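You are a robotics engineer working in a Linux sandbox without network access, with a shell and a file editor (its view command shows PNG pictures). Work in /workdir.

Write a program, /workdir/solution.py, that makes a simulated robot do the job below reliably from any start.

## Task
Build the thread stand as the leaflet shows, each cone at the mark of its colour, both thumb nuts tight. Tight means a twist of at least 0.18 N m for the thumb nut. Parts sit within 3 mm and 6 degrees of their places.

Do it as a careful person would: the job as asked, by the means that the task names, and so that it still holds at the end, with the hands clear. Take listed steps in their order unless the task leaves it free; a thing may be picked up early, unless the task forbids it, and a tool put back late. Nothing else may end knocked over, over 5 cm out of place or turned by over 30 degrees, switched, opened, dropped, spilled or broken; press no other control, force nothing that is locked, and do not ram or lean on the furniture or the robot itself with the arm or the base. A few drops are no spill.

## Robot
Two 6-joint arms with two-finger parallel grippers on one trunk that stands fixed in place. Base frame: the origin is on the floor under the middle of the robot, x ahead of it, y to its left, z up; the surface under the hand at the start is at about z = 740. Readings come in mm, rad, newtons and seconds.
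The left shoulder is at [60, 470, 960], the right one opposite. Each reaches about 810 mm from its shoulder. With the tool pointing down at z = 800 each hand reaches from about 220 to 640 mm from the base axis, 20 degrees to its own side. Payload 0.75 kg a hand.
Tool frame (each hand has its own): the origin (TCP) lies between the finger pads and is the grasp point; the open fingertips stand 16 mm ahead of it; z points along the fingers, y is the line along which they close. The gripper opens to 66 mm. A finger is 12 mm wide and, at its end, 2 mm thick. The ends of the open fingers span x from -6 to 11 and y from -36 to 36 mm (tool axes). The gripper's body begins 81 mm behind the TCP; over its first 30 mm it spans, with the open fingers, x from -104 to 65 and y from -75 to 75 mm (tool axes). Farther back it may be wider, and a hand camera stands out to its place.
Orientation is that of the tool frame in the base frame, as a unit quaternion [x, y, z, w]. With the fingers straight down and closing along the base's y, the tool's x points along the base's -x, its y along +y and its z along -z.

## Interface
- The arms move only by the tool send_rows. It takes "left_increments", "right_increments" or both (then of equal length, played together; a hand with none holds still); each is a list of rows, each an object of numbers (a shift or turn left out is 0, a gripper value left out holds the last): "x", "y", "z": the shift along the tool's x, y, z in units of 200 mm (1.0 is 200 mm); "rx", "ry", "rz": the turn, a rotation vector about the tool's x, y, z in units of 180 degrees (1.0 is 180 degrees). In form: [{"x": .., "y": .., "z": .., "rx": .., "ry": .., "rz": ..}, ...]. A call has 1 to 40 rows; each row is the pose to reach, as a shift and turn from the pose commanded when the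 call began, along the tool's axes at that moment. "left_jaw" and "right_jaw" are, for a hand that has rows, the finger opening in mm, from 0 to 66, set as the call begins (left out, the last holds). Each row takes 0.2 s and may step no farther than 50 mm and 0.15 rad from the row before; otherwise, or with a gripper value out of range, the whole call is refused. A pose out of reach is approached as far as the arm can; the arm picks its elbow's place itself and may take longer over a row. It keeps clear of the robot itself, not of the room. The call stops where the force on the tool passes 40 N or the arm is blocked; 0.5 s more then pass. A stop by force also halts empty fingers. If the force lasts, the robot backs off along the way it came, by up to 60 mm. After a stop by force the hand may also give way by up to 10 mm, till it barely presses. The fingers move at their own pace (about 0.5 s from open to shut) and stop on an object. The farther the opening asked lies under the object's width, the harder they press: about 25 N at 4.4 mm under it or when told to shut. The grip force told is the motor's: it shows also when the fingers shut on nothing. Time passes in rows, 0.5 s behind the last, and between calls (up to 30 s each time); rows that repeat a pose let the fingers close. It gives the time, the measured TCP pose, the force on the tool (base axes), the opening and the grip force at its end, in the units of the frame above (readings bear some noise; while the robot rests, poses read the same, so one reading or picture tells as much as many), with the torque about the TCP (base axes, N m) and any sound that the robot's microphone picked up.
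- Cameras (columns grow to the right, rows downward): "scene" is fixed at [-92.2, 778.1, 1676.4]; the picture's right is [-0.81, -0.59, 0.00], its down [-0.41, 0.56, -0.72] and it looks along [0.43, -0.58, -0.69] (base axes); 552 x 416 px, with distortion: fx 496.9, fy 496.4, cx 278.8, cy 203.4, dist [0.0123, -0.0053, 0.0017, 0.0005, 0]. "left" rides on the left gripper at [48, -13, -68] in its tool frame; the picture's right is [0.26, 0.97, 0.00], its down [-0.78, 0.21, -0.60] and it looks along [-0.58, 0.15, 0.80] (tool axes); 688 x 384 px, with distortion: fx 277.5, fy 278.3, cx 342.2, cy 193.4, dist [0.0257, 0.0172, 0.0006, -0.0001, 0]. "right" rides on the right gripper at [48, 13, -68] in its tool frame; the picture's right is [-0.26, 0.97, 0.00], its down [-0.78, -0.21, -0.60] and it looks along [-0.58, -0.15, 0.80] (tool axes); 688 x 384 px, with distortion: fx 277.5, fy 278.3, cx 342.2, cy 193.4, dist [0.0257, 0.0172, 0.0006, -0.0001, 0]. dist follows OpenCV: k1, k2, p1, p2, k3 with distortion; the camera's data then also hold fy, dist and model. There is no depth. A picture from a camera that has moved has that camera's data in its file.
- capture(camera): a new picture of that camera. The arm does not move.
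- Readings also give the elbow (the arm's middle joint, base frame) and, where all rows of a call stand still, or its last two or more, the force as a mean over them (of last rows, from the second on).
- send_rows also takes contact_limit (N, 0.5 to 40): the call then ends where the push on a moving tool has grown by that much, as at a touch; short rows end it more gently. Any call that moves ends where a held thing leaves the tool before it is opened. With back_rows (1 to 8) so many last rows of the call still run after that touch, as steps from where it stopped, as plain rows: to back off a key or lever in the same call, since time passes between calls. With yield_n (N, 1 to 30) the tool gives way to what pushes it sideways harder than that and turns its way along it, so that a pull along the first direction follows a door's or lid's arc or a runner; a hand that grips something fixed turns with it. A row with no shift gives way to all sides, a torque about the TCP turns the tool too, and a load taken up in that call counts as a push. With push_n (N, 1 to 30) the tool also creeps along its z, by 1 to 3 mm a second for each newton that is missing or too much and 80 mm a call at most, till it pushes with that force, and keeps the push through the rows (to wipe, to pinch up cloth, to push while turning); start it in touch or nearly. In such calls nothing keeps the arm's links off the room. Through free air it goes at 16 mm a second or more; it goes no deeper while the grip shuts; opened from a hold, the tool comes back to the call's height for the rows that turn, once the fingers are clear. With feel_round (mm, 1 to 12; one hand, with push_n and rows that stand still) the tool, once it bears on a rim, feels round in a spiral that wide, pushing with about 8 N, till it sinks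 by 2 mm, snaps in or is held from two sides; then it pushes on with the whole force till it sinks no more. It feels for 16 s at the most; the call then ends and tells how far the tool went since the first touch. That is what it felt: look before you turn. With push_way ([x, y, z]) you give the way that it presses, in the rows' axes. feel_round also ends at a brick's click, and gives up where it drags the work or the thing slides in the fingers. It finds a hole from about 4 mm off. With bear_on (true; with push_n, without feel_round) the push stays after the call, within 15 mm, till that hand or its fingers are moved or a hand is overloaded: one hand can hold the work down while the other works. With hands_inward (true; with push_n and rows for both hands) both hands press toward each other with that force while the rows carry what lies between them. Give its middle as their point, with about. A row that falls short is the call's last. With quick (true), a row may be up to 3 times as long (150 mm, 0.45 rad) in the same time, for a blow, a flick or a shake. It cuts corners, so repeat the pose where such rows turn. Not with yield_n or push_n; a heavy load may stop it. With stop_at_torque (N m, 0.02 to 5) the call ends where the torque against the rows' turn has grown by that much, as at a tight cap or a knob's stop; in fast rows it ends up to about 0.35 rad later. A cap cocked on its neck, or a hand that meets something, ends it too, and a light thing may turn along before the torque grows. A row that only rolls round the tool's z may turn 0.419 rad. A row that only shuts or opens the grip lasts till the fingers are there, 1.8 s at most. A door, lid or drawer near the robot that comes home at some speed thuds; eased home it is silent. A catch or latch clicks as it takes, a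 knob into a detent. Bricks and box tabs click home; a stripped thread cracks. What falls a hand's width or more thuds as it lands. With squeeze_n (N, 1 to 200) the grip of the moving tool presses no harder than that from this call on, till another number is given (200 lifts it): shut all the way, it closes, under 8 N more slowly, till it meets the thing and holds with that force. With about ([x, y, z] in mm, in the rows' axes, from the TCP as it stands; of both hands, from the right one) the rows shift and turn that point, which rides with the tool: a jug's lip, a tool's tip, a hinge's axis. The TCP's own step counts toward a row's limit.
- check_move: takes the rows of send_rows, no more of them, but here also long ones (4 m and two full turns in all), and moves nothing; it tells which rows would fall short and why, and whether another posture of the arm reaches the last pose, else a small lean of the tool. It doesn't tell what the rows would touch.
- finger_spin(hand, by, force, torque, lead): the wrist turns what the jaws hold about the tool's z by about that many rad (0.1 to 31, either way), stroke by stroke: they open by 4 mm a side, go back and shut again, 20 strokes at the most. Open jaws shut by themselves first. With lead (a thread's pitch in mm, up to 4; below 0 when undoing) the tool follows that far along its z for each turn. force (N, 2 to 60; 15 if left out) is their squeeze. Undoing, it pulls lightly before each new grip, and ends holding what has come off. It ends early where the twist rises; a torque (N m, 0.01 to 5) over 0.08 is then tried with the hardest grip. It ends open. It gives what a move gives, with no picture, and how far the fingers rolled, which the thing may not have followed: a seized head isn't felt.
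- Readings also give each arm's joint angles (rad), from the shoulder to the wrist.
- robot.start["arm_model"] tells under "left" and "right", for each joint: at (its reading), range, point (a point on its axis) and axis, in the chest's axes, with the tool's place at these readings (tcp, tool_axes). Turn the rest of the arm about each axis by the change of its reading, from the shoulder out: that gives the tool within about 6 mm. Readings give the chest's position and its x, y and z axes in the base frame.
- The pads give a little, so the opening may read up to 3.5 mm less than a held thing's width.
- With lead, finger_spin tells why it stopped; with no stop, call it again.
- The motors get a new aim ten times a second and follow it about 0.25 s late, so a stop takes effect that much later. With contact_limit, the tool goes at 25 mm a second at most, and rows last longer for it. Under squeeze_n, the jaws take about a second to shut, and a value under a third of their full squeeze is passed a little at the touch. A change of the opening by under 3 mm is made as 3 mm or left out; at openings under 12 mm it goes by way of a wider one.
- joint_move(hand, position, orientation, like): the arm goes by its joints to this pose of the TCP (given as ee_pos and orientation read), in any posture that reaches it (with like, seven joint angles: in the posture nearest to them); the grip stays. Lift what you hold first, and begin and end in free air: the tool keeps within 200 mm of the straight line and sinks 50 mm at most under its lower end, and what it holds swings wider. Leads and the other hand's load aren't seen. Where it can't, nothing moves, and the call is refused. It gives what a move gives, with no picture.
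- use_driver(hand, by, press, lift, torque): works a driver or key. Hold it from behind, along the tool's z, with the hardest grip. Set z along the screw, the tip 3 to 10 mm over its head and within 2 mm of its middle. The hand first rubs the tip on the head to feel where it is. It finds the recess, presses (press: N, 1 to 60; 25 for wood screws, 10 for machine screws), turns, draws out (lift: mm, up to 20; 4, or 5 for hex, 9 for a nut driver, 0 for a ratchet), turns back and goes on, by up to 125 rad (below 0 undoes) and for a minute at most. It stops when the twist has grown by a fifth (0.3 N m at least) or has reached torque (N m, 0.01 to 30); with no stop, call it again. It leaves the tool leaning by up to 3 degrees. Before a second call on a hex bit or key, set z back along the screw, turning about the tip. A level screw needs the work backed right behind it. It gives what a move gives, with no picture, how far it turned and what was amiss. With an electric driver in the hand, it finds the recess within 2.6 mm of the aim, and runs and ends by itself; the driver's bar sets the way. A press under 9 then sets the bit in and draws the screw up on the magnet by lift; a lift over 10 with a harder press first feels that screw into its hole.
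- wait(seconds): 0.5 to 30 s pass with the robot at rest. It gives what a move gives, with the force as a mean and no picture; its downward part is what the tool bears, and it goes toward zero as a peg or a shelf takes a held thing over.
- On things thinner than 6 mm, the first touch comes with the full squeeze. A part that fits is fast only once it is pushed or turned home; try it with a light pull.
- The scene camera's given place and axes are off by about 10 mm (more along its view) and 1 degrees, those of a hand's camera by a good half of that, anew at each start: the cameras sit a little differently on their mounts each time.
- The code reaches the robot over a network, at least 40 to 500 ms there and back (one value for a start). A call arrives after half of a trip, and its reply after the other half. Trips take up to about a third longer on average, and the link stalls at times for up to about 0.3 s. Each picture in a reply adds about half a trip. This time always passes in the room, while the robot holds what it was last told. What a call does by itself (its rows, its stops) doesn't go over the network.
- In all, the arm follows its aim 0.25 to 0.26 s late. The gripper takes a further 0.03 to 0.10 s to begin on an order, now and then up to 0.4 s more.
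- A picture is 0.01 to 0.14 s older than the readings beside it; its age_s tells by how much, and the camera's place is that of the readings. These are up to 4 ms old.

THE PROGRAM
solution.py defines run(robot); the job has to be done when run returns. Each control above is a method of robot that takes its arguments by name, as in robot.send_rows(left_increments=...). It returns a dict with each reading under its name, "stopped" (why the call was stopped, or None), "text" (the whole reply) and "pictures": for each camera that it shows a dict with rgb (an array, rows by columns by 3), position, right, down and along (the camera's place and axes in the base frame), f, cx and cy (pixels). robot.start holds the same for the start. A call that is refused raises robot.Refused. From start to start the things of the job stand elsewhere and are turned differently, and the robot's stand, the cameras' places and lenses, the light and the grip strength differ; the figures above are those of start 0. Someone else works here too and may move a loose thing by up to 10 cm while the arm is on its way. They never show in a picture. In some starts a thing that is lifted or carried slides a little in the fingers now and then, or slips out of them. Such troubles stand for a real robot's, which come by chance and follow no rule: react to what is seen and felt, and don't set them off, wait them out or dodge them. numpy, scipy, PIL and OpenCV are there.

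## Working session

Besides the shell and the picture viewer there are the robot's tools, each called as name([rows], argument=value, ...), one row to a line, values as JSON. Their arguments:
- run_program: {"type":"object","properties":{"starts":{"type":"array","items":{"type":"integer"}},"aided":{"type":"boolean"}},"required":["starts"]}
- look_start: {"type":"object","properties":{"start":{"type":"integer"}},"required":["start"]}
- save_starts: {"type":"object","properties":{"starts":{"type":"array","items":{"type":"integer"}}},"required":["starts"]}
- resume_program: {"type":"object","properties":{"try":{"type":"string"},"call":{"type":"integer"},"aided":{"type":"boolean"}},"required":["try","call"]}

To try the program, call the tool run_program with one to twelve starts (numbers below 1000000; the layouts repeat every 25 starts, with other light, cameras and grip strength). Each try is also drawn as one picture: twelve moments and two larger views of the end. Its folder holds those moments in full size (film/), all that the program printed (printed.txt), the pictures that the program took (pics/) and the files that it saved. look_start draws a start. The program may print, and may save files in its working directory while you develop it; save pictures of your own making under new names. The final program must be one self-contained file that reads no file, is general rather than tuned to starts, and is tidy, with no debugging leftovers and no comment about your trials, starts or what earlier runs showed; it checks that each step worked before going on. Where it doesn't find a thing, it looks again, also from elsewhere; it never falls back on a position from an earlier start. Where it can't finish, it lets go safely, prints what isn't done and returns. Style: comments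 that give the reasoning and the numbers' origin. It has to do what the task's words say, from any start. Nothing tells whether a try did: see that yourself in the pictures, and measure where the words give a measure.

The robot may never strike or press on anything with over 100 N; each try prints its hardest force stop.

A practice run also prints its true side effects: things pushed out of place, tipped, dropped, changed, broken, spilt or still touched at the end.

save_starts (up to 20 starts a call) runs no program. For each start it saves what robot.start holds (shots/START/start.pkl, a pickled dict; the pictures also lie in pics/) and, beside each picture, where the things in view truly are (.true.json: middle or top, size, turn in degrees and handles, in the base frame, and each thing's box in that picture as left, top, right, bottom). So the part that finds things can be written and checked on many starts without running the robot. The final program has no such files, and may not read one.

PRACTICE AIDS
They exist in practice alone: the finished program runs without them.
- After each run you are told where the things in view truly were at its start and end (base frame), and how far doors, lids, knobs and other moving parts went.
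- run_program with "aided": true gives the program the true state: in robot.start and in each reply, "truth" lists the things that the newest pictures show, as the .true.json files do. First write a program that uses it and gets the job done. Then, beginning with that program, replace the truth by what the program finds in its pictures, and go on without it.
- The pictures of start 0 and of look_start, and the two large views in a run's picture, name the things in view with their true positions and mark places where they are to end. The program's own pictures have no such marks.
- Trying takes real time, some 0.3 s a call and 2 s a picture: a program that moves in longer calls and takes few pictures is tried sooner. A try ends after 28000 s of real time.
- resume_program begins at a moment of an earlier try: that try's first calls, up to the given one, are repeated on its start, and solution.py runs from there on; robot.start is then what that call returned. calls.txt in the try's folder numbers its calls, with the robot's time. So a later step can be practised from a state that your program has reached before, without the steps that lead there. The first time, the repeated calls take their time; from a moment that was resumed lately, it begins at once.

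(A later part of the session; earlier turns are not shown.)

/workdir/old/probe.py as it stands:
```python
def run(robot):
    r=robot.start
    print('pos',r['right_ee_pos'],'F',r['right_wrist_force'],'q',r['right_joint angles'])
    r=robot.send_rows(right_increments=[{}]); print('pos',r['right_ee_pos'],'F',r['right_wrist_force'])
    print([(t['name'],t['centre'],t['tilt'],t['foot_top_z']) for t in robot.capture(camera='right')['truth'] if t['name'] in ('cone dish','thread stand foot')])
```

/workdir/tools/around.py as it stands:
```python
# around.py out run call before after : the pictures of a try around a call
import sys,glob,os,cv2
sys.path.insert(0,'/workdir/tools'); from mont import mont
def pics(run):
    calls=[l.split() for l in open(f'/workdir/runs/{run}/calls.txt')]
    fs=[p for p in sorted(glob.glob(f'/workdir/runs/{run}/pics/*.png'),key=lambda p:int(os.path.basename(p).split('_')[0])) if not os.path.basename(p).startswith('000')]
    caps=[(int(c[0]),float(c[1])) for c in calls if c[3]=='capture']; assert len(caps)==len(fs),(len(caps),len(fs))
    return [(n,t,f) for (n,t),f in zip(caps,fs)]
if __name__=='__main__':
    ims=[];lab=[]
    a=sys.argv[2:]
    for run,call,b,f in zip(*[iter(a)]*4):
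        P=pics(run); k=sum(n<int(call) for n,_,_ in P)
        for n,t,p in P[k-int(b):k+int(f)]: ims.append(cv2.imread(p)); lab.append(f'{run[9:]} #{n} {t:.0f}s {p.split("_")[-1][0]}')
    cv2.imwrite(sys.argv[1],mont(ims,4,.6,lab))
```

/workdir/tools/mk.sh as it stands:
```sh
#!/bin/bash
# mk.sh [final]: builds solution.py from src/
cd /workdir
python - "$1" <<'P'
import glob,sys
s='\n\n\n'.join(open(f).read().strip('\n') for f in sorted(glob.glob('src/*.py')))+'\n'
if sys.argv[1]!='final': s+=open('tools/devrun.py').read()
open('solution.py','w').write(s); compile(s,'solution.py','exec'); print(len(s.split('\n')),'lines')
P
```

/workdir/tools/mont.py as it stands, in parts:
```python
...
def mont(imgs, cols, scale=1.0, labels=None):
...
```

resume_program(try="026_start56", call=38, aided=true)

```text
start 56: the program ran to its end; ended at 101 s after 2 calls; force stops 0; side effects: creel dish2 is still touched; picture: runs/029_start56/film.png
truly, at the start (base frame, mm): thread stand foot middle [423.0, 106.0, 797.0], turned -90.0 degrees; square post middle [548.0, 285.0, 866.0], turned -83.0 degrees; square post middle [608.0, 293.0, 866.0], turned -83.0 degrees; cone dish middle [327.0, -178.0, 750.0], turned -101.0 degrees; cone holder middle [523.0, 175.0, 757.0], turned -22.0 degrees; binding thread cone middle [672.0, 408.0, 824.0], turned -58.0 degrees; cone dish middle [475.0, -174.0, 750.0], turned -90.0 degrees; cone holder middle [565.0, 12.0, 757.0], turned -95.0 degrees; binding thread cone middle [309.0, 437.0, 824.0], turned -17.0 degrees; cone dish middle [659.0, -254.0, 750.0], turned -103.0 degrees; cone holder middle [605.0, 111.0, 757.0], turned -99.0 degrees; binding thread cone middle [473.0, 401.0, 824.0], turned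 118.0 degrees; thread guide bar middle [310.0, 135.0, 758.0], turned -82.0 degrees; thumb nut middle [540.0, -88.0, 749.0], turned -161.0 degrees; thumb nut middle [604.0, -81.0, 749.0], turned -35.0 degrees; bar rest middle [310.0, 135.0, 747.0], turned -82.0 degrees
truly, at the end (base frame, mm): thread stand foot middle [423.0, 106.0, 797.0], turned -90.0 degrees; square post middle [548.0, 285.0, 866.0], turned -83.0 degrees; square post middle [608.0, 293.0, 866.0], turned -83.0 degrees; cone dish middle [327.0, -178.0, 750.0], turned -101.0 degrees; cone holder middle [523.0, 175.0, 757.0], turned -22.0 degrees; binding thread cone middle [672.0, 408.0, 824.0], turned -58.0 degrees; cone dish middle [475.0, -174.0, 750.0], turned -90.0 degrees; cone holder middle [565.0, 12.0, 757.0], turned -95.0 degrees; binding thread cone middle [309.0, 437.0, 824.0], turned -17.0 degrees; cone dish middle [427.0, 112.0, 891.0], turned -42.0 degrees; cone holder middle [605.0, 111.0, 757.0], turned -99.0 degrees; binding thread cone middle [473.0, 401.0, 824.0], turned 118.0 degrees; thread guide bar middle [310.0, 135.0, 758.0], turned -82.0 degrees; bar rest middle [310.0, 135.0, 747.0], turned -82.0 degrees; post holder middle [578.0, 289.0, 756.0], turned 7.0 degrees; thread stand leaflet middle [742.0, 106.0, 873.0], turned -90.0 degrees
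pos [428.5, 105.7, 906.2] F [0.1, -1.1, -1.9] q [0.976, 0.937, 0.0, 0.684, 0.11, 0.958, -0.093]
pos [428.7, 105.7, 907.2] F [0.4, -0.1, -1.1]
[('thread stand foot', [423.0, 106.0, 797.0], 0, [740.0, 855.0]), ('cone dish', [327.0, -178.0, 750.0], 0, [740.0, 761.0]), ('cone dish', [475.0, -174.0, 750.0], 0, [740.0, 761.0]), ('cone dish', [427.0, 112.0, 891.0], 2, [878.0, 904.0])]
```

```bash
cd /workdir; cp solution.py old/probe.py; cp old/solution_026.py solution.py
```

```text
(no output)
```

```bash
cd /workdir; tools/mk.sh final; cmp solution.py old/solution_026.py && echo same
```

```text
2547 lines
same
```

run_program(starts=[60,61,62,63,64,65,66,67,68,69,75,76])

```text
start 60: the program ran to its end; ended at 1572 s after 900 calls; force stops 0; side effects: none; picture: runs/030_start60/film.png
truly, at the start (base frame, mm): thread stand foot middle [436.0, 61.0, 797.0], turned -92.0 degrees; square post middle [541.0, 213.0, 866.0], turned -104.0 degrees; square post middle [600.0, 198.0, 866.0], turned -104.0 degrees; cone dish middle [313.0, -229.0, 750.0], turned 84.0 degrees; cone holder middle [557.0, 136.0, 757.0], turned -11.0 degrees; binding thread cone middle [629.0, 337.0, 824.0], turned 16.0 degrees; cone dish middle [471.0, -222.0, 750.0], turned -91.0 degrees; cone holder middle [607.0, 77.0, 757.0], turned 154.0 degrees; binding thread cone middle [335.0, 358.0, 824.0], turned -40.0 degrees; cone dish middle [691.0, -251.0, 750.0], turned -174.0 degrees; cone holder middle [540.0, 42.0, 757.0], turned -103.0 degrees; binding thread cone middle [493.0, 368.0, 824.0], turned 9.0 degrees; thread guide bar middle [304.0, 57.0, 758.0], turned -86.0 degrees; thumb nut middle [537.0, -21.0, 749.0], turned -61.0 degrees; thumb nut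 middle [554.0, -84.0, 749.0], turned -52.0 degrees; toothed pulley middle [320.0, 645.0, 750.0], turned -90.0 degrees
truly, at the end (base frame, mm): thread stand foot middle [436.0, 61.0, 797.0], turned -92.0 degrees; square post middle [431.0, -126.0, 875.0], turned -94.0 degrees; square post middle [443.0, 248.0, 875.0], turned -95.0 degrees; cone dish middle [439.0, 171.0, 766.0], turned -168.0 degrees; binding thread cone middle [440.0, 171.0, 843.0], turned 44.0 degrees; cone dish middle [432.0, -50.0, 766.0], turned -3.0 degrees; binding thread cone middle [436.0, 61.0, 843.0], turned -57.0 degrees; cone dish middle [436.0, 60.0, 766.0], turned -132.0 degrees; binding thread cone middle [433.0, -50.0, 843.0], turned -68.0 degrees; thread guide bar middle [437.0, 60.0, 975.0], turned -92.0 degrees; thumb nut middle [431.0, -126.0, 988.0], turned -43.0 degrees; thumb nut middle [443.0, 247.0, 988.0], turned 99.0 degrees; chain divider middle [370.0, -390.0, 755.0], turned -85.0 degrees; knurled nut middle [320.0, 565.0, 750.0], turned -90.0 degrees; toothed pulley middle [320.0, 645.0, 750.0], turned -90.0 degrees; chain divider middle [430.0, -390.0, 755.0], turned -88.0 degrees
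Setback: the dish has been moved
The thread stand is built and both thumb nuts are tight.

start 61: the program ran to its end; ended at 1616 s after 926 calls; force stops 0; side effects: none; picture: runs/030_start61/film.png
truly, at the start (base frame, mm): thread stand foot middle [439.0, 69.0, 797.0], turned -90.0 degrees; square post middle [539.0, 247.0, 866.0], turned -92.0 degrees; square post middle [599.0, 245.0, 866.0], turned -92.0 degrees; cone dish middle [329.0, -227.0, 750.0], turned -76.0 degrees; cone holder middle [672.0, 301.0, 757.0], turned 105.0 degrees; binding thread cone middle [580.0, 350.0, 824.0], turned -94.0 degrees; cone dish middle [493.0, -211.0, 750.0], turned -88.0 degrees; cone holder middle [542.0, 64.0, 757.0], turned 97.0 degrees; binding thread cone middle [335.0, 358.0, 824.0], turned -40.0 degrees; cone dish middle [660.0, -246.0, 750.0], turned 143.0 degrees; cone holder middle [604.0, 3.0, 757.0], turned 80.0 degrees; binding thread cone middle [460.0, 358.0, 824.0], turned 10.0 degrees; thread guide bar middle [333.0, 67.0, 758.0], turned -87.0 degrees; thumb nut middle [550.0, -15.0, 749.0], turned 30.0 degrees; thumb nut middle [542.0, -119.0, 749.0], turned -77.0 degrees; bar rest middle [333.0, 67.0, 747.0], turned -87.0 degrees
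truly, at the end (base frame, mm): thread stand foot middle [439.0, 69.0, 797.0], turned -90.0 degrees; square post middle [439.0, 256.0, 875.0], turned -92.0 degrees; square post middle [437.0, -119.0, 875.0], turned -92.0 degrees; cone dish middle [439.0, 179.0, 766.0], turned 28.0 degrees; binding thread cone middle [440.0, 180.0, 843.0], turned -34.0 degrees; cone dish middle [437.0, -42.0, 766.0], turned 31.0 degrees; binding thread cone middle [440.0, 67.0, 843.0], turned -56.0 degrees; cone dish middle [438.0, 69.0, 766.0], turned -174.0 degrees; binding thread cone middle [439.0, -43.0, 843.0], turned -20.0 degrees; thread guide bar middle [438.0, 69.0, 975.0], turned -90.0 degrees; thumb nut middle [436.0, -119.0, 988.0], turned -67.0 degrees; thumb nut middle [439.0, 256.0, 988.0], turned -46.0 degrees; chain divider middle [370.0, -390.0, 755.0], turned -85.0 degrees; chain divider middle [430.0, -390.0, 755.0], turned -88.0 degrees; chain divider middle [490.0, -390.0, 755.0], turned -98.0 degrees; scrap tray middle [445.0, 503.0, 755.0], turned -90.0 degrees
The thread stand is built and both thumb nuts are tight.

start 62: the program ran to its end; ended at 1517 s after 897 calls; force stops 0; side effects: none; picture: runs/030_start62/film.png
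truly, at the start (base frame, mm): thread stand foot middle [442.0, 57.0, 797.0], turned -89.0 degrees; square post middle [539.0, 260.0, 866.0], turned -91.0 degrees; square post middle [599.0, 259.0, 866.0], turned -91.0 degrees; cone dish middle [315.0, -244.0, 750.0], turned 146.0 degrees; cone holder middle [578.0, 183.0, 757.0], turned -107.0 degrees; binding thread cone middle [579.0, 380.0, 824.0], turned -90.0 degrees; cone dish middle [519.0, -232.0, 750.0], turned -100.0 degrees; cone holder middle [690.0, 344.0, 757.0], turned -154.0 degrees; binding thread cone middle [335.0, 358.0, 824.0], turned -40.0 degrees; cone dish middle [720.0, -239.0, 750.0], turned -97.0 degrees; cone holder middle [599.0, 129.0, 757.0], turned -45.0 degrees; binding thread cone middle [460.0, 358.0, 824.0], turned 10.0 degrees; thread guide bar middle [315.0, 69.0, 758.0], turned -85.0 degrees; thumb nut middle [558.0, 29.0, 749.0], turned -60.0 degrees; thumb nut middle [582.0, -123.0, 749.0], turned -107.0 degrees; toothed pulley middle [320.0, 645.0, 750.0], turned -90.0 degrees
truly, at the end (base frame, mm): thread stand foot middle [442.0, 57.0, 797.0], turned -89.0 degrees; square post middle [445.0, -130.0, 874.0], turned 178.0 degrees; square post middle [439.0, 244.0, 874.0], turned -91.0 degrees; cone dish middle [440.0, 167.0, 766.0], turned -108.0 degrees; binding thread cone middle [439.0, 166.0, 843.0], turned -58.0 degrees; cone dish middle [443.0, -54.0, 766.0], turned -9.0 degrees; binding thread cone middle [443.0, 56.0, 843.0], turned -55.0 degrees; cone dish middle [442.0, 57.0, 766.0], turned -79.0 degrees; binding thread cone middle [444.0, -54.0, 843.0], turned -3.0 degrees; thread guide bar middle [442.0, 56.0, 975.0], turned -89.0 degrees; thumb nut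 middle [445.0, -130.0, 988.0], turned -103.0 degrees; thumb nut middle [439.0, 244.0, 988.0], turned -54.0 degrees; chain divider middle [370.0, -390.0, 755.0], turned -85.0 degrees; knurled nut middle [320.0, 565.0, 750.0], turned -90.0 degrees; chain divider middle [430.0, -390.0, 755.0], turned -88.0 degrees; scrap tray middle [445.0, 503.0, 755.0], turned -90.0 degrees
The thread stand is built and both thumb nuts are tight.

start 63: the program ran to its end; ended at 1662 s after 1020 calls; force stops 0; side effects: none; picture: runs/030_start63/film.png
truly, at the start (base frame, mm): thread stand foot middle [444.0, 164.0, 797.0], turned -88.0 degrees; square post middle [547.0, 320.0, 866.0], turned -85.0 degrees; square post middle [607.0, 325.0, 866.0], turned -85.0 degrees; cone dish middle [302.0, -165.0, 750.0], turned 138.0 degrees; cone holder middle [712.0, 417.0, 757.0], turned -119.0 degrees; binding thread cone middle [593.0, 448.0, 824.0], turned -116.0 degrees; cone dish middle [457.0, -135.0, 750.0], turned -89.0 degrees; cone holder middle [560.0, 172.0, 757.0], turned -94.0 degrees; binding thread cone middle [288.0, 505.0, 824.0], turned -135.0 degrees; cone dish middle [669.0, -132.0, 750.0], turned 2.0 degrees; cone holder middle [546.0, 250.0, 757.0], turned 137.0 degrees; binding thread cone middle [459.0, 449.0, 824.0], turned 10.0 degrees; thread guide bar middle [287.0, 174.0, 758.0], turned -89.0 degrees; thumb nut middle [576.0, -8.0, 749.0], turned 176.0 degrees; thumb nut middle [569.0, -80.0, 749.0], turned -142.0 degrees; bar rest middle [287.0, 174.0, 747.0], turned -89.0 degrees
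truly, at the end (base frame, mm): thread stand foot middle [444.0, 164.0, 797.0], turned -88.0 degrees; square post middle [451.0, -23.0, 874.0], turned 180.0 degrees; square post middle [436.0, 351.0, 874.0], turned -90.0 degrees; cone dish middle [443.0, 164.0, 766.0], turned 50.0 degrees; binding thread cone middle [440.0, 274.0, 843.0], turned -98.0 degrees; cone dish middle [439.0, 274.0, 766.0], turned 77.0 degrees; binding thread cone middle [445.0, 164.0, 843.0], turned -177.0 degrees; cone dish middle [448.0, 54.0, 766.0], turned 18.0 degrees; binding thread cone middle [450.0, 55.0, 843.0], turned -33.0 degrees; thread guide bar middle [444.0, 165.0, 975.0], turned -88.0 degrees; thumb nut middle [451.0, -23.0, 988.0], turned 149.0 degrees; thumb nut middle [436.0, 351.0, 988.0], turned -31.0 degrees; chain divider middle [370.0, -290.0, 755.0], turned -85.0 degrees; scrap tray middle [445.0, 603.0, 755.0], turned -90.0 degrees; chain divider middle [490.0, -290.0, 755.0], turned -98.0 degrees; crossbar middle [550.0, -396.0, 747.0], turned -87.0 degrees
The thread stand is built and both thumb nuts are tight.

start 64: the program ran to its end; ended at 1661 s after 1023 calls; force stops 0; side effects: none; picture: runs/030_start64/film.png
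truly, at the start (base frame, mm): thread stand foot middle [436.0, 68.0, 797.0], turned -86.0 degrees; square post middle [550.0, 253.0, 866.0], turned -90.0 degrees; square post middle [610.0, 253.0, 866.0], turned -90.0 degrees; cone dish middle [329.0, -227.0, 750.0], turned -92.0 degrees; cone holder middle [549.0, 200.0, 757.0], turned -92.0 degrees; binding thread cone middle [593.0, 360.0, 824.0], turned -74.0 degrees; cone dish middle [478.0, -243.0, 750.0], turned -89.0 degrees; cone holder middle [562.0, 133.0, 757.0], turned 167.0 degrees; binding thread cone middle [286.0, 447.0, 824.0], turned 141.0 degrees; cone dish middle [626.0, -240.0, 750.0], turned -100.0 degrees; cone holder middle [548.0, -2.0, 757.0], turned 74.0 degrees; binding thread cone middle [429.0, 354.0, 824.0], turned 15.0 degrees; thread guide bar middle [300.0, 91.0, 758.0], turned -87.0 degrees; thumb nut middle [568.0, -59.0, 749.0], turned -53.0 degrees; thumb nut middle [588.0, -140.0, 749.0], turned -75.0 degrees; toothed pulley middle [320.0, 645.0, 750.0], turned -90.0 degrees
truly, at the end (base frame, mm): thread stand foot middle [436.0, 69.0, 797.0], turned -86.0 degrees; square post middle [448.0, -117.0, 875.0], turned -179.0 degrees; square post middle [424.0, 255.0, 875.0], turned -89.0 degrees; cone dish middle [443.0, -42.0, 766.0], turned 136.0 degrees; binding thread cone middle [429.0, 178.0, 843.0], turned -41.0 degrees; cone dish middle [428.0, 178.0, 766.0], turned -130.0 degrees; binding thread cone middle [437.0, 68.0, 843.0], turned 99.0 degrees; cone dish middle [436.0, 69.0, 766.0], turned -96.0 degrees; binding thread cone middle [444.0, -41.0, 843.0], turned 4.0 degrees; thread guide bar middle [438.0, 69.0, 975.0], turned -86.0 degrees; thumb nut middle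 [449.0, -117.0, 989.0], turned -81.0 degrees; thumb nut middle [425.0, 255.0, 988.0], turned -120.0 degrees; chain divider middle [370.0, -390.0, 755.0], turned -85.0 degrees; knurled nut middle [320.0, 565.0, 750.0], turned -90.0 degrees; toothed pulley middle [320.0, 645.0, 750.0], turned -90.0 degrees; chain divider middle [430.0, -390.0, 755.0], turned -88.0 degrees
Setback: the dish does not go on
The thread stand is built and both thumb nuts are tight.

start 65: the program ran to its end; ended at 1903 s after 930 calls; force stops 0; side effects: none; picture: runs/030_start65/film.png
truly, at the start (base frame, mm): thread stand foot middle [400.0, 168.0, 797.0], turned -90.0 degrees; square post middle [500.0, 353.0, 866.0], turned -90.0 degrees; square post middle [560.0, 353.0, 866.0], turned -90.0 degrees; cone dish middle [293.0, -136.0, 750.0], turned -95.0 degrees; cone holder middle [527.0, 246.0, 757.0], turned -130.0 degrees; binding thread cone middle [585.0, 461.0, 824.0], turned 121.0 degrees; cone dish middle [424.0, -125.0, 750.0], turned -93.0 degrees; cone holder middle [515.0, 160.0, 757.0], turned -174.0 degrees; binding thread cone middle [285.0, 458.0, 824.0], turned -40.0 degrees; cone dish middle [580.0, -148.0, 750.0], turned -59.0 degrees; cone holder middle [545.0, 105.0, 757.0], turned -99.0 degrees; binding thread cone middle [409.0, 456.0, 824.0], turned 5.0 degrees; thread guide bar middle [297.0, 156.0, 758.0], turned -92.0 degrees; thumb nut middle [517.0, 40.0, 749.0], turned -20.0 degrees; thumb nut middle [514.0, -14.0, 749.0], turned 78.0 degrees; bar rest middle [297.0, 156.0, 747.0], turned -92.0 degrees
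truly, at the end (base frame, mm): thread stand foot middle [400.0, 168.0, 797.0], turned -90.0 degrees; square post middle [400.0, -19.0, 874.0], turned 177.0 degrees; square post middle [400.0, 355.0, 874.0], turned -92.0 degrees; cone dish middle [401.0, 278.0, 766.0], turned 145.0 degrees; binding thread cone middle [401.0, 278.0, 843.0], turned 136.0 degrees; cone dish middle [400.0, 168.0, 766.0], turned 132.0 degrees; binding thread cone middle [400.0, 167.0, 843.0], turned -100.0 degrees; cone dish middle [400.0, 57.0, 766.0], turned -30.0 degrees; binding thread cone middle [400.0, 57.0, 843.0], turned -41.0 degrees; thread guide bar middle [400.0, 168.0, 975.0], turned 90.0 degrees; thumb nut middle [400.0, 355.0, 988.0], turned -18.0 degrees; thumb nut middle [400.0, -19.0, 988.0], turned 65.0 degrees; chain divider middle [320.0, -290.0, 755.0], turned -85.0 degrees; knurled nut middle [270.0, 665.0, 750.0], turned -90.0 degrees; chain divider middle [380.0, -290.0, 755.0], turned -88.0 degrees; scrap tray middle [395.0, 603.0, 755.0], turned -90.0 degrees
The thread stand is built and both thumb nuts are tight.

start 66: the program ran to its end; ended at 1559 s after 905 calls; force stops 0; side effects: none; picture: runs/030_start66/film.png
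truly, at the start (base frame, mm): thread stand foot middle [429.0, 82.0, 797.0], turned -90.0 degrees; square post middle [539.0, 212.0, 866.0], turned -73.0 degrees; square post middle [596.0, 229.0, 866.0], turned -73.0 degrees; cone dish middle [331.0, -237.0, 750.0], turned -100.0 degrees; cone holder middle [714.0, 331.0, 757.0], turned -45.0 degrees; binding thread cone middle [583.0, 378.0, 824.0], turned -88.0 degrees; cone dish middle [475.0, -219.0, 750.0], turned -97.0 degrees; cone holder middle [594.0, 61.0, 757.0], turned 175.0 degrees; binding thread cone middle [302.0, 413.0, 824.0], turned -90.0 degrees; cone dish middle [722.0, -255.0, 750.0], turned -10.0 degrees; cone holder middle [593.0, -262.0, 757.0], turned 115.0 degrees; binding thread cone middle [460.0, 358.0, 824.0], turned 10.0 degrees; thread guide bar middle [307.0, 70.0, 758.0], turned -96.0 degrees; thumb nut middle [596.0, -9.0, 749.0], turned 56.0 degrees; thumb nut middle [585.0, -122.0, 749.0], turned -11.0 degrees; toothed pulley middle [320.0, 645.0, 750.0], turned -90.0 degrees
truly, at the end (base frame, mm): thread stand foot middle [429.0, 82.0, 797.0], turned -90.0 degrees; square post middle [427.0, -105.0, 875.0], turned 177.0 degrees; square post middle [430.0, 269.0, 875.0], turned -93.0 degrees; cone dish middle [427.0, -28.0, 766.0], turned 63.0 degrees; binding thread cone middle [430.0, 193.0, 843.0], turned -55.0 degrees; cone dish middle [430.0, 191.0, 766.0], turned -22.0 degrees; binding thread cone middle [428.0, 82.0, 843.0], turned -114.0 degrees; cone dish middle [428.0, 82.0, 766.0], turned 5.0 degrees; binding thread cone middle [428.0, -29.0, 843.0], turned -36.0 degrees; thread guide bar middle [428.0, 82.0, 975.0], turned -90.0 degrees; thumb nut middle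 [426.0, -105.0, 988.0], turned 63.0 degrees; thumb nut middle [429.0, 269.0, 988.0], turned -102.0 degrees; chain divider middle [370.0, -390.0, 755.0], turned -85.0 degrees; knurled nut middle [320.0, 565.0, 750.0], turned -90.0 degrees; chain divider middle [430.0, -390.0, 755.0], turned -88.0 degrees; scrap tray middle [445.0, 503.0, 755.0], turned -90.0 degrees
The thread stand is built and both thumb nuts are tight.

start 67: the program ran to its end; ended at 1578 s after 872 calls; force stops 0; side effects: none; picture: runs/030_start67/film.png
truly, at the start (base frame, mm): thread stand foot middle [430.0, 56.0, 797.0], turned -90.0 degrees; square post middle [547.0, 253.0, 866.0], turned -97.0 degrees; square post middle [606.0, 246.0, 866.0], turned -97.0 degrees; cone dish middle [333.0, -228.0, 750.0], turned -177.0 degrees; cone holder middle [546.0, 116.0, 757.0], turned -100.0 degrees; binding thread cone middle [580.0, 367.0, 824.0], turned -87.0 degrees; cone dish middle [495.0, -235.0, 750.0], turned -85.0 degrees; cone holder middle [707.0, 355.0, 757.0], turned -81.0 degrees; binding thread cone middle [292.0, 416.0, 824.0], turned -66.0 degrees; cone dish middle [645.0, -250.0, 750.0], turned -166.0 degrees; cone holder middle [536.0, 32.0, 757.0], turned -71.0 degrees; binding thread cone middle [448.0, 356.0, 824.0], turned 18.0 degrees; thread guide bar middle [293.0, 127.0, 758.0], turned -91.0 degrees; thumb nut middle [568.0, -44.0, 749.0], turned -85.0 degrees; thumb nut middle [597.0, -97.0, 749.0], turned -55.0 degrees; toothed pulley middle [320.0, 645.0, 750.0], turned -90.0 degrees
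truly, at the end (base frame, mm): thread stand foot middle [430.0, 56.0, 797.0], turned -90.0 degrees; square post middle [431.0, 244.0, 874.0], turned -93.0 degrees; square post middle [428.0, -131.0, 875.0], turned -93.0 degrees; cone dish middle [430.0, 167.0, 766.0], turned 92.0 degrees; binding thread cone middle [431.0, 166.0, 843.0], turned -56.0 degrees; cone dish middle [429.0, -53.0, 766.0], turned -160.0 degrees; binding thread cone middle [432.0, 56.0, 843.0], turned -97.0 degrees; cone dish middle [430.0, 56.0, 766.0], turned -116.0 degrees; binding thread cone middle [430.0, -55.0, 843.0], turned 5.0 degrees; thread guide bar middle [430.0, 57.0, 975.0], turned -90.0 degrees; thumb nut middle [428.0, -131.0, 988.0], turned 103.0 degrees; thumb nut middle [431.0, 244.0, 988.0], turned 82.0 degrees; chain divider middle [370.0, -390.0, 755.0], turned -85.0 degrees; knurled nut middle [320.0, 565.0, 750.0], turned -90.0 degrees; toothed pulley middle [320.0, 645.0, 750.0], turned -90.0 degrees; chain divider middle [430.0, -390.0, 755.0], turned -88.0 degrees
Setback: the dish has been moved
The thread stand is built and both thumb nuts are tight.

start 68: the program ran to its end; ended at 1551 s after 935 calls; force stops 0; side effects: none; picture: runs/030_start68/film.png
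truly, at the start (base frame, mm): thread stand foot middle [429.0, 155.0, 797.0], turned -93.0 degrees; square post middle [533.0, 344.0, 866.0], turned -86.0 degrees; square post middle [593.0, 348.0, 866.0], turned -86.0 degrees; cone dish middle [331.0, -133.0, 750.0], turned -97.0 degrees; cone holder middle [581.0, 218.0, 757.0], turned -109.0 degrees; binding thread cone middle [584.0, 452.0, 824.0], turned -97.0 degrees; cone dish middle [466.0, -136.0, 750.0], turned -85.0 degrees; cone holder middle [684.0, 399.0, 757.0], turned -42.0 degrees; binding thread cone middle [335.0, 458.0, 824.0], turned -40.0 degrees; cone dish middle [649.0, -158.0, 750.0], turned 100.0 degrees; cone holder middle [588.0, 129.0, 757.0], turned -82.0 degrees; binding thread cone middle [459.0, 435.0, 824.0], turned 4.0 degrees; thread guide bar middle [309.0, 171.0, 758.0], turned -94.0 degrees; thumb nut middle [577.0, 65.0, 749.0], turned -19.0 degrees; thumb nut middle [593.0, -22.0, 749.0], turned -48.0 degrees; chain divider middle [370.0, -290.0, 755.0], turned -85.0 degrees
truly, at the end (base frame, mm): thread stand foot middle [429.0, 155.0, 797.0], turned -93.0 degrees; square post middle [420.0, -31.0, 875.0], turned 175.0 degrees; square post middle [437.0, 342.0, 875.0], turned -95.0 degrees; cone dish middle [434.0, 266.0, 766.0], turned 125.0 degrees; binding thread cone middle [435.0, 265.0, 843.0], turned -71.0 degrees; cone dish middle [429.0, 156.0, 766.0], turned 32.0 degrees; binding thread cone middle [429.0, 155.0, 843.0], turned -88.0 degrees; cone dish middle [424.0, 45.0, 766.0], turned 127.0 degrees; binding thread cone middle [425.0, 45.0, 843.0], turned -45.0 degrees; thread guide bar middle [428.0, 155.0, 975.0], turned -93.0 degrees; thumb nut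 middle [436.0, 342.0, 988.0], turned -21.0 degrees; thumb nut middle [419.0, -31.0, 988.0], turned 4.0 degrees; chain divider middle [370.0, -290.0, 755.0], turned -85.0 degrees; knurled nut middle [320.0, 665.0, 750.0], turned -90.0 degrees; chain divider middle [430.0, -290.0, 755.0], turned -88.0 degrees; scrap tray middle [445.0, 603.0, 755.0], turned -90.0 degrees
The thread stand is built and both thumb nuts are tight.

start 69: the program ran to its end; ended at 1689 s after 950 calls; force stops 0; side effects: none; picture: runs/030_start69/film.png
truly, at the start (base frame, mm): thread stand foot middle [451.0, 63.0, 797.0], turned -91.0 degrees; square post middle [550.0, 253.0, 866.0], turned -90.0 degrees; square post middle [610.0, 253.0, 866.0], turned -90.0 degrees; cone dish middle [309.0, -234.0, 750.0], turned 105.0 degrees; cone holder middle [581.0, 131.0, 757.0], turned -99.0 degrees; binding thread cone middle [700.0, 366.0, 824.0], turned -83.0 degrees; cone dish middle [463.0, -229.0, 750.0], turned -92.0 degrees; cone holder middle [573.0, 58.0, 757.0], turned 163.0 degrees; binding thread cone middle [343.0, 357.0, 824.0], turned -41.0 degrees; cone dish middle [605.0, -241.0, 750.0], turned -93.0 degrees; cone holder middle [561.0, -16.0, 757.0], turned -58.0 degrees; binding thread cone middle [517.0, 349.0, 824.0], turned -99.0 degrees; thread guide bar middle [318.0, 71.0, 758.0], turned -84.0 degrees; thumb nut middle [571.0, -67.0, 749.0], turned 175.0 degrees; thumb nut middle [575.0, -123.0, 749.0], turned -122.0 degrees; toothed pulley middle [320.0, 645.0, 750.0], turned -90.0 degrees
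truly, at the end (base frame, mm): thread stand foot middle [451.0, 63.0, 797.0], turned -91.0 degrees; square post middle [454.0, 251.0, 874.0], turned -94.0 degrees; square post middle [448.0, -124.0, 875.0], turned -93.0 degrees; cone dish middle [453.0, 174.0, 766.0], turned 55.0 degrees; binding thread cone middle [453.0, 173.0, 843.0], turned -61.0 degrees; cone dish middle [449.0, -47.0, 766.0], turned 131.0 degrees; binding thread cone middle [451.0, 62.0, 843.0], turned -65.0 degrees; cone dish middle [451.0, 63.0, 766.0], turned -37.0 degrees; binding thread cone middle [450.0, -48.0, 843.0], turned -122.0 degrees; thread guide bar middle [452.0, 63.0, 975.0], turned -91.0 degrees; thumb nut middle [448.0, -124.0, 988.0], turned -158.0 degrees; thumb nut middle [454.0, 251.0, 988.0], turned -119.0 degrees; chain divider middle [370.0, -390.0, 755.0], turned -85.0 degrees; knurled nut middle [320.0, 565.0, 750.0], turned -90.0 degrees; toothed pulley middle [320.0, 645.0, 750.0], turned -90.0 degrees; chain divider middle [430.0, -390.0, 755.0], turned -88.0 degrees
Setback: the right arm fell short: stopped in row 13 (right hand): the held thing left the tool; the commanded pose is now the measured one
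Setback: the right arm fell short: stopped in row 13 (right hand): the held thing left the tool; the commanded pose is now the measured one
The thread stand is built and both thumb nuts are tight.

start 75: the program ran to its end; ended at 741 s after 322 calls; force stops 0; side effects: none; picture: runs/030_start75/film.png
truly, at the start (base frame, mm): thread stand foot middle [437.0, 80.0, 797.0], turned -89.0 degrees; square post middle [546.0, 249.0, 866.0], turned -96.0 degrees; square post middle [605.0, 242.0, 866.0], turned -96.0 degrees; cone dish middle [323.0, -228.0, 750.0], turned -86.0 degrees; cone holder middle [693.0, 345.0, 757.0], turned -140.0 degrees; binding thread cone middle [591.0, 359.0, 824.0], turned -97.0 degrees; cone dish middle [468.0, -210.0, 750.0], turned -80.0 degrees; cone holder middle [538.0, 19.0, 757.0], turned 100.0 degrees; binding thread cone middle [308.0, 452.0, 824.0], turned 95.0 degrees; cone dish middle [676.0, -267.0, 750.0], turned 31.0 degrees; cone holder middle [579.0, 168.0, 757.0], turned 109.0 degrees; binding thread cone middle [457.0, 363.0, 824.0], turned 6.0 degrees; thread guide bar middle [310.0, 89.0, 758.0], turned -91.0 degrees; thumb nut middle [596.0, -50.0, 749.0], turned -114.0 degrees; thumb nut middle [530.0, -49.0, 749.0], turned 83.0 degrees; toothed pulley middle [320.0, 645.0, 750.0], turned -90.0 degrees
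truly, at the end (base frame, mm): thread stand foot middle [437.0, 80.0, 797.0], turned -89.0 degrees; square post middle [546.0, 249.0, 866.0], turned -96.0 degrees; square post middle [605.0, 242.0, 866.0], turned -96.0 degrees; cone dish middle [438.0, -29.0, 766.0], turned 79.0 degrees; cone holder middle [726.0, 331.0, 757.0], turned -17.0 degrees; binding thread cone middle [642.0, 249.0, 778.0], turned 172.0 degrees; cone dish middle [436.0, 191.0, 766.0], turned 34.0 degrees; cone holder middle [438.0, -29.0, 794.0], turned 115.0 degrees; binding thread cone middle [308.0, 452.0, 824.0], turned 95.0 degrees; cone dish middle [437.0, 81.0, 766.0], turned 74.0 degrees; cone holder middle [437.0, 80.0, 794.0], turned 49.0 degrees; binding thread cone middle [457.0, 363.0, 824.0], turned 6.0 degrees; thread guide bar middle [310.0, 89.0, 758.0], turned -91.0 degrees; thumb nut middle [596.0, -50.0, 749.0], turned -114.0 degrees; thumb nut middle [530.0, -49.0, 749.0], turned 83.0 degrees; chain divider middle [370.0, -390.0, 755.0], turned -85.0 degrees
Setback: the dish has been moved
Setback: the right arm fell short: stopped in row 18 (right hand): the held thing left the tool; the commanded pose is now the measured one
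Setback: the left arm fell short: stopped in row 6 (left hand): the held thing left the tool; the commanded pose is now the measured one
Setback: no way is found to bring the left holder
Setback: no way is found to bring the left holder
Setback: no way is found to bring the left holder
Setback: no way is found to bring the left holder
Setback: no way is found to bring the left holder
Setback: no way is found to bring the left holder
Setback: no way is found to bring the left holder
Setback: no way is found to bring the left holder
Setback: no way is found to bring the left holder
Not done: the left holder, the right post, the left post, the right cone, the middle cone, the left cone, the guide bar, the left thumb nut, the right thumb nut

start 76: the program ran to its end; ended at 2404 s after 1111 calls; force stops 0; side effects: none; picture: runs/030_start76/film.png
truly, at the start (base frame, mm): thread stand foot middle [448.0, 104.0, 797.0], turned -91.0 degrees; square post middle [550.0, 303.0, 866.0], turned -90.0 degrees; square post middle [610.0, 303.0, 866.0], turned -90.0 degrees; cone dish middle [312.0, -195.0, 750.0], turned 51.0 degrees; cone holder middle [559.0, 104.0, 757.0], turned -7.0 degrees; binding thread cone middle [604.0, 399.0, 824.0], turned -84.0 degrees; cone dish middle [497.0, -172.0, 750.0], turned -88.0 degrees; cone holder middle [587.0, 180.0, 757.0], turned -175.0 degrees; binding thread cone middle [312.0, 411.0, 824.0], turned 136.0 degrees; cone dish middle [690.0, -244.0, 750.0], turned 95.0 degrees; cone holder middle [610.0, 99.0, 757.0], turned 67.0 degrees; binding thread cone middle [453.0, 407.0, 824.0], turned 3.0 degrees; thread guide bar middle [316.0, 116.0, 758.0], turned -78.0 degrees; thumb nut middle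 [549.0, -9.0, 749.0], turned -81.0 degrees; thumb nut middle [588.0, -212.0, 749.0], turned 104.0 degrees; toothed pulley middle [320.0, 695.0, 750.0], turned -90.0 degrees
truly, at the end (base frame, mm): thread stand foot middle [448.0, 104.0, 797.0], turned -91.0 degrees; square post middle [446.0, -83.0, 875.0], turned 177.0 degrees; square post middle [450.0, 291.0, 875.0], turned 177.0 degrees; cone dish middle [448.0, 103.0, 766.0], turned -158.0 degrees; binding thread cone middle [450.0, 213.0, 843.0], turned -54.0 degrees; cone dish middle [450.0, 214.0, 766.0], turned -147.0 degrees; binding thread cone middle [449.0, 103.0, 843.0], turned 106.0 degrees; cone dish middle [447.0, -6.0, 766.0], turned 154.0 degrees; binding thread cone middle [447.0, -7.0, 843.0], turned -27.0 degrees; thread guide bar middle [447.0, 103.0, 975.0], turned -90.0 degrees; thumb nut middle [449.0, 291.0, 988.0], turned -80.0 degrees; thumb nut middle [446.0, -83.0, 988.0], turned 136.0 degrees; chain divider middle [370.0, -340.0, 755.0], turned -85.0 degrees; knurled nut middle [320.0, 615.0, 750.0], turned -90.0 degrees; toothed pulley middle [320.0, 695.0, 750.0], turned -90.0 degrees; chain divider middle [430.0, -340.0, 755.0], turned -88.0 degrees
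Setback: the right camera does not show the foot
Setback: the thumb nut does not go down
Setback: the thumb nut is not found
Setback: the thumb nut is not found
Setback: the post does not go down
The thread stand is built and both thumb nuts are tight.
```

```bash
cd /workdir; grep joint_move runs/030_start75/calls.txt; tail -32 runs/030_start75/calls.txt | awk '{printf "%s:%s:%s ",$1,$2,substr($4,1,4)}'; python - <<'P'
import sys,json; sys.path.insert(0,'/workdir/tools')
from around import *
P=pics('030_start75')[-24:]
cv2.imwrite('/workdir/v/a.png',mont([cv2.imread(f) for _,_,f in P],4,.6,[f'#{n} {t:.0f}s {f.split("_")[-1][0]}' for n,t,f in P]))
P
```

```text
1 1.0 s joint_move
3 6.6 s joint_move
154 339.9 s joint_move
314 686.9 s joint_move
291:612.6:send 292:613.2:capt 293:615.9:send 294:618.6:send 295:619.1:capt 296:626.7:send 297:632.8:send 298:634.4:send 299:634.9:capt 300:652.5:send 301:656.5:send 302:656.9:capt 303:660.0:send 304:661.6:send 305:662.1:capt 306:664.6:send 307:665.1:capt 308:667.2:send 309:668.8:send 310:670.8:send 311:672.8:send 312:673.3:capt 313:685.7:send 314:686.9:join 315:688.7:send 316:692.5:send 317:693.0:capt 318:697.6:send 319:698.0:capt 320:703.9:send 321:704.4:capt 322:740.4:send 
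```

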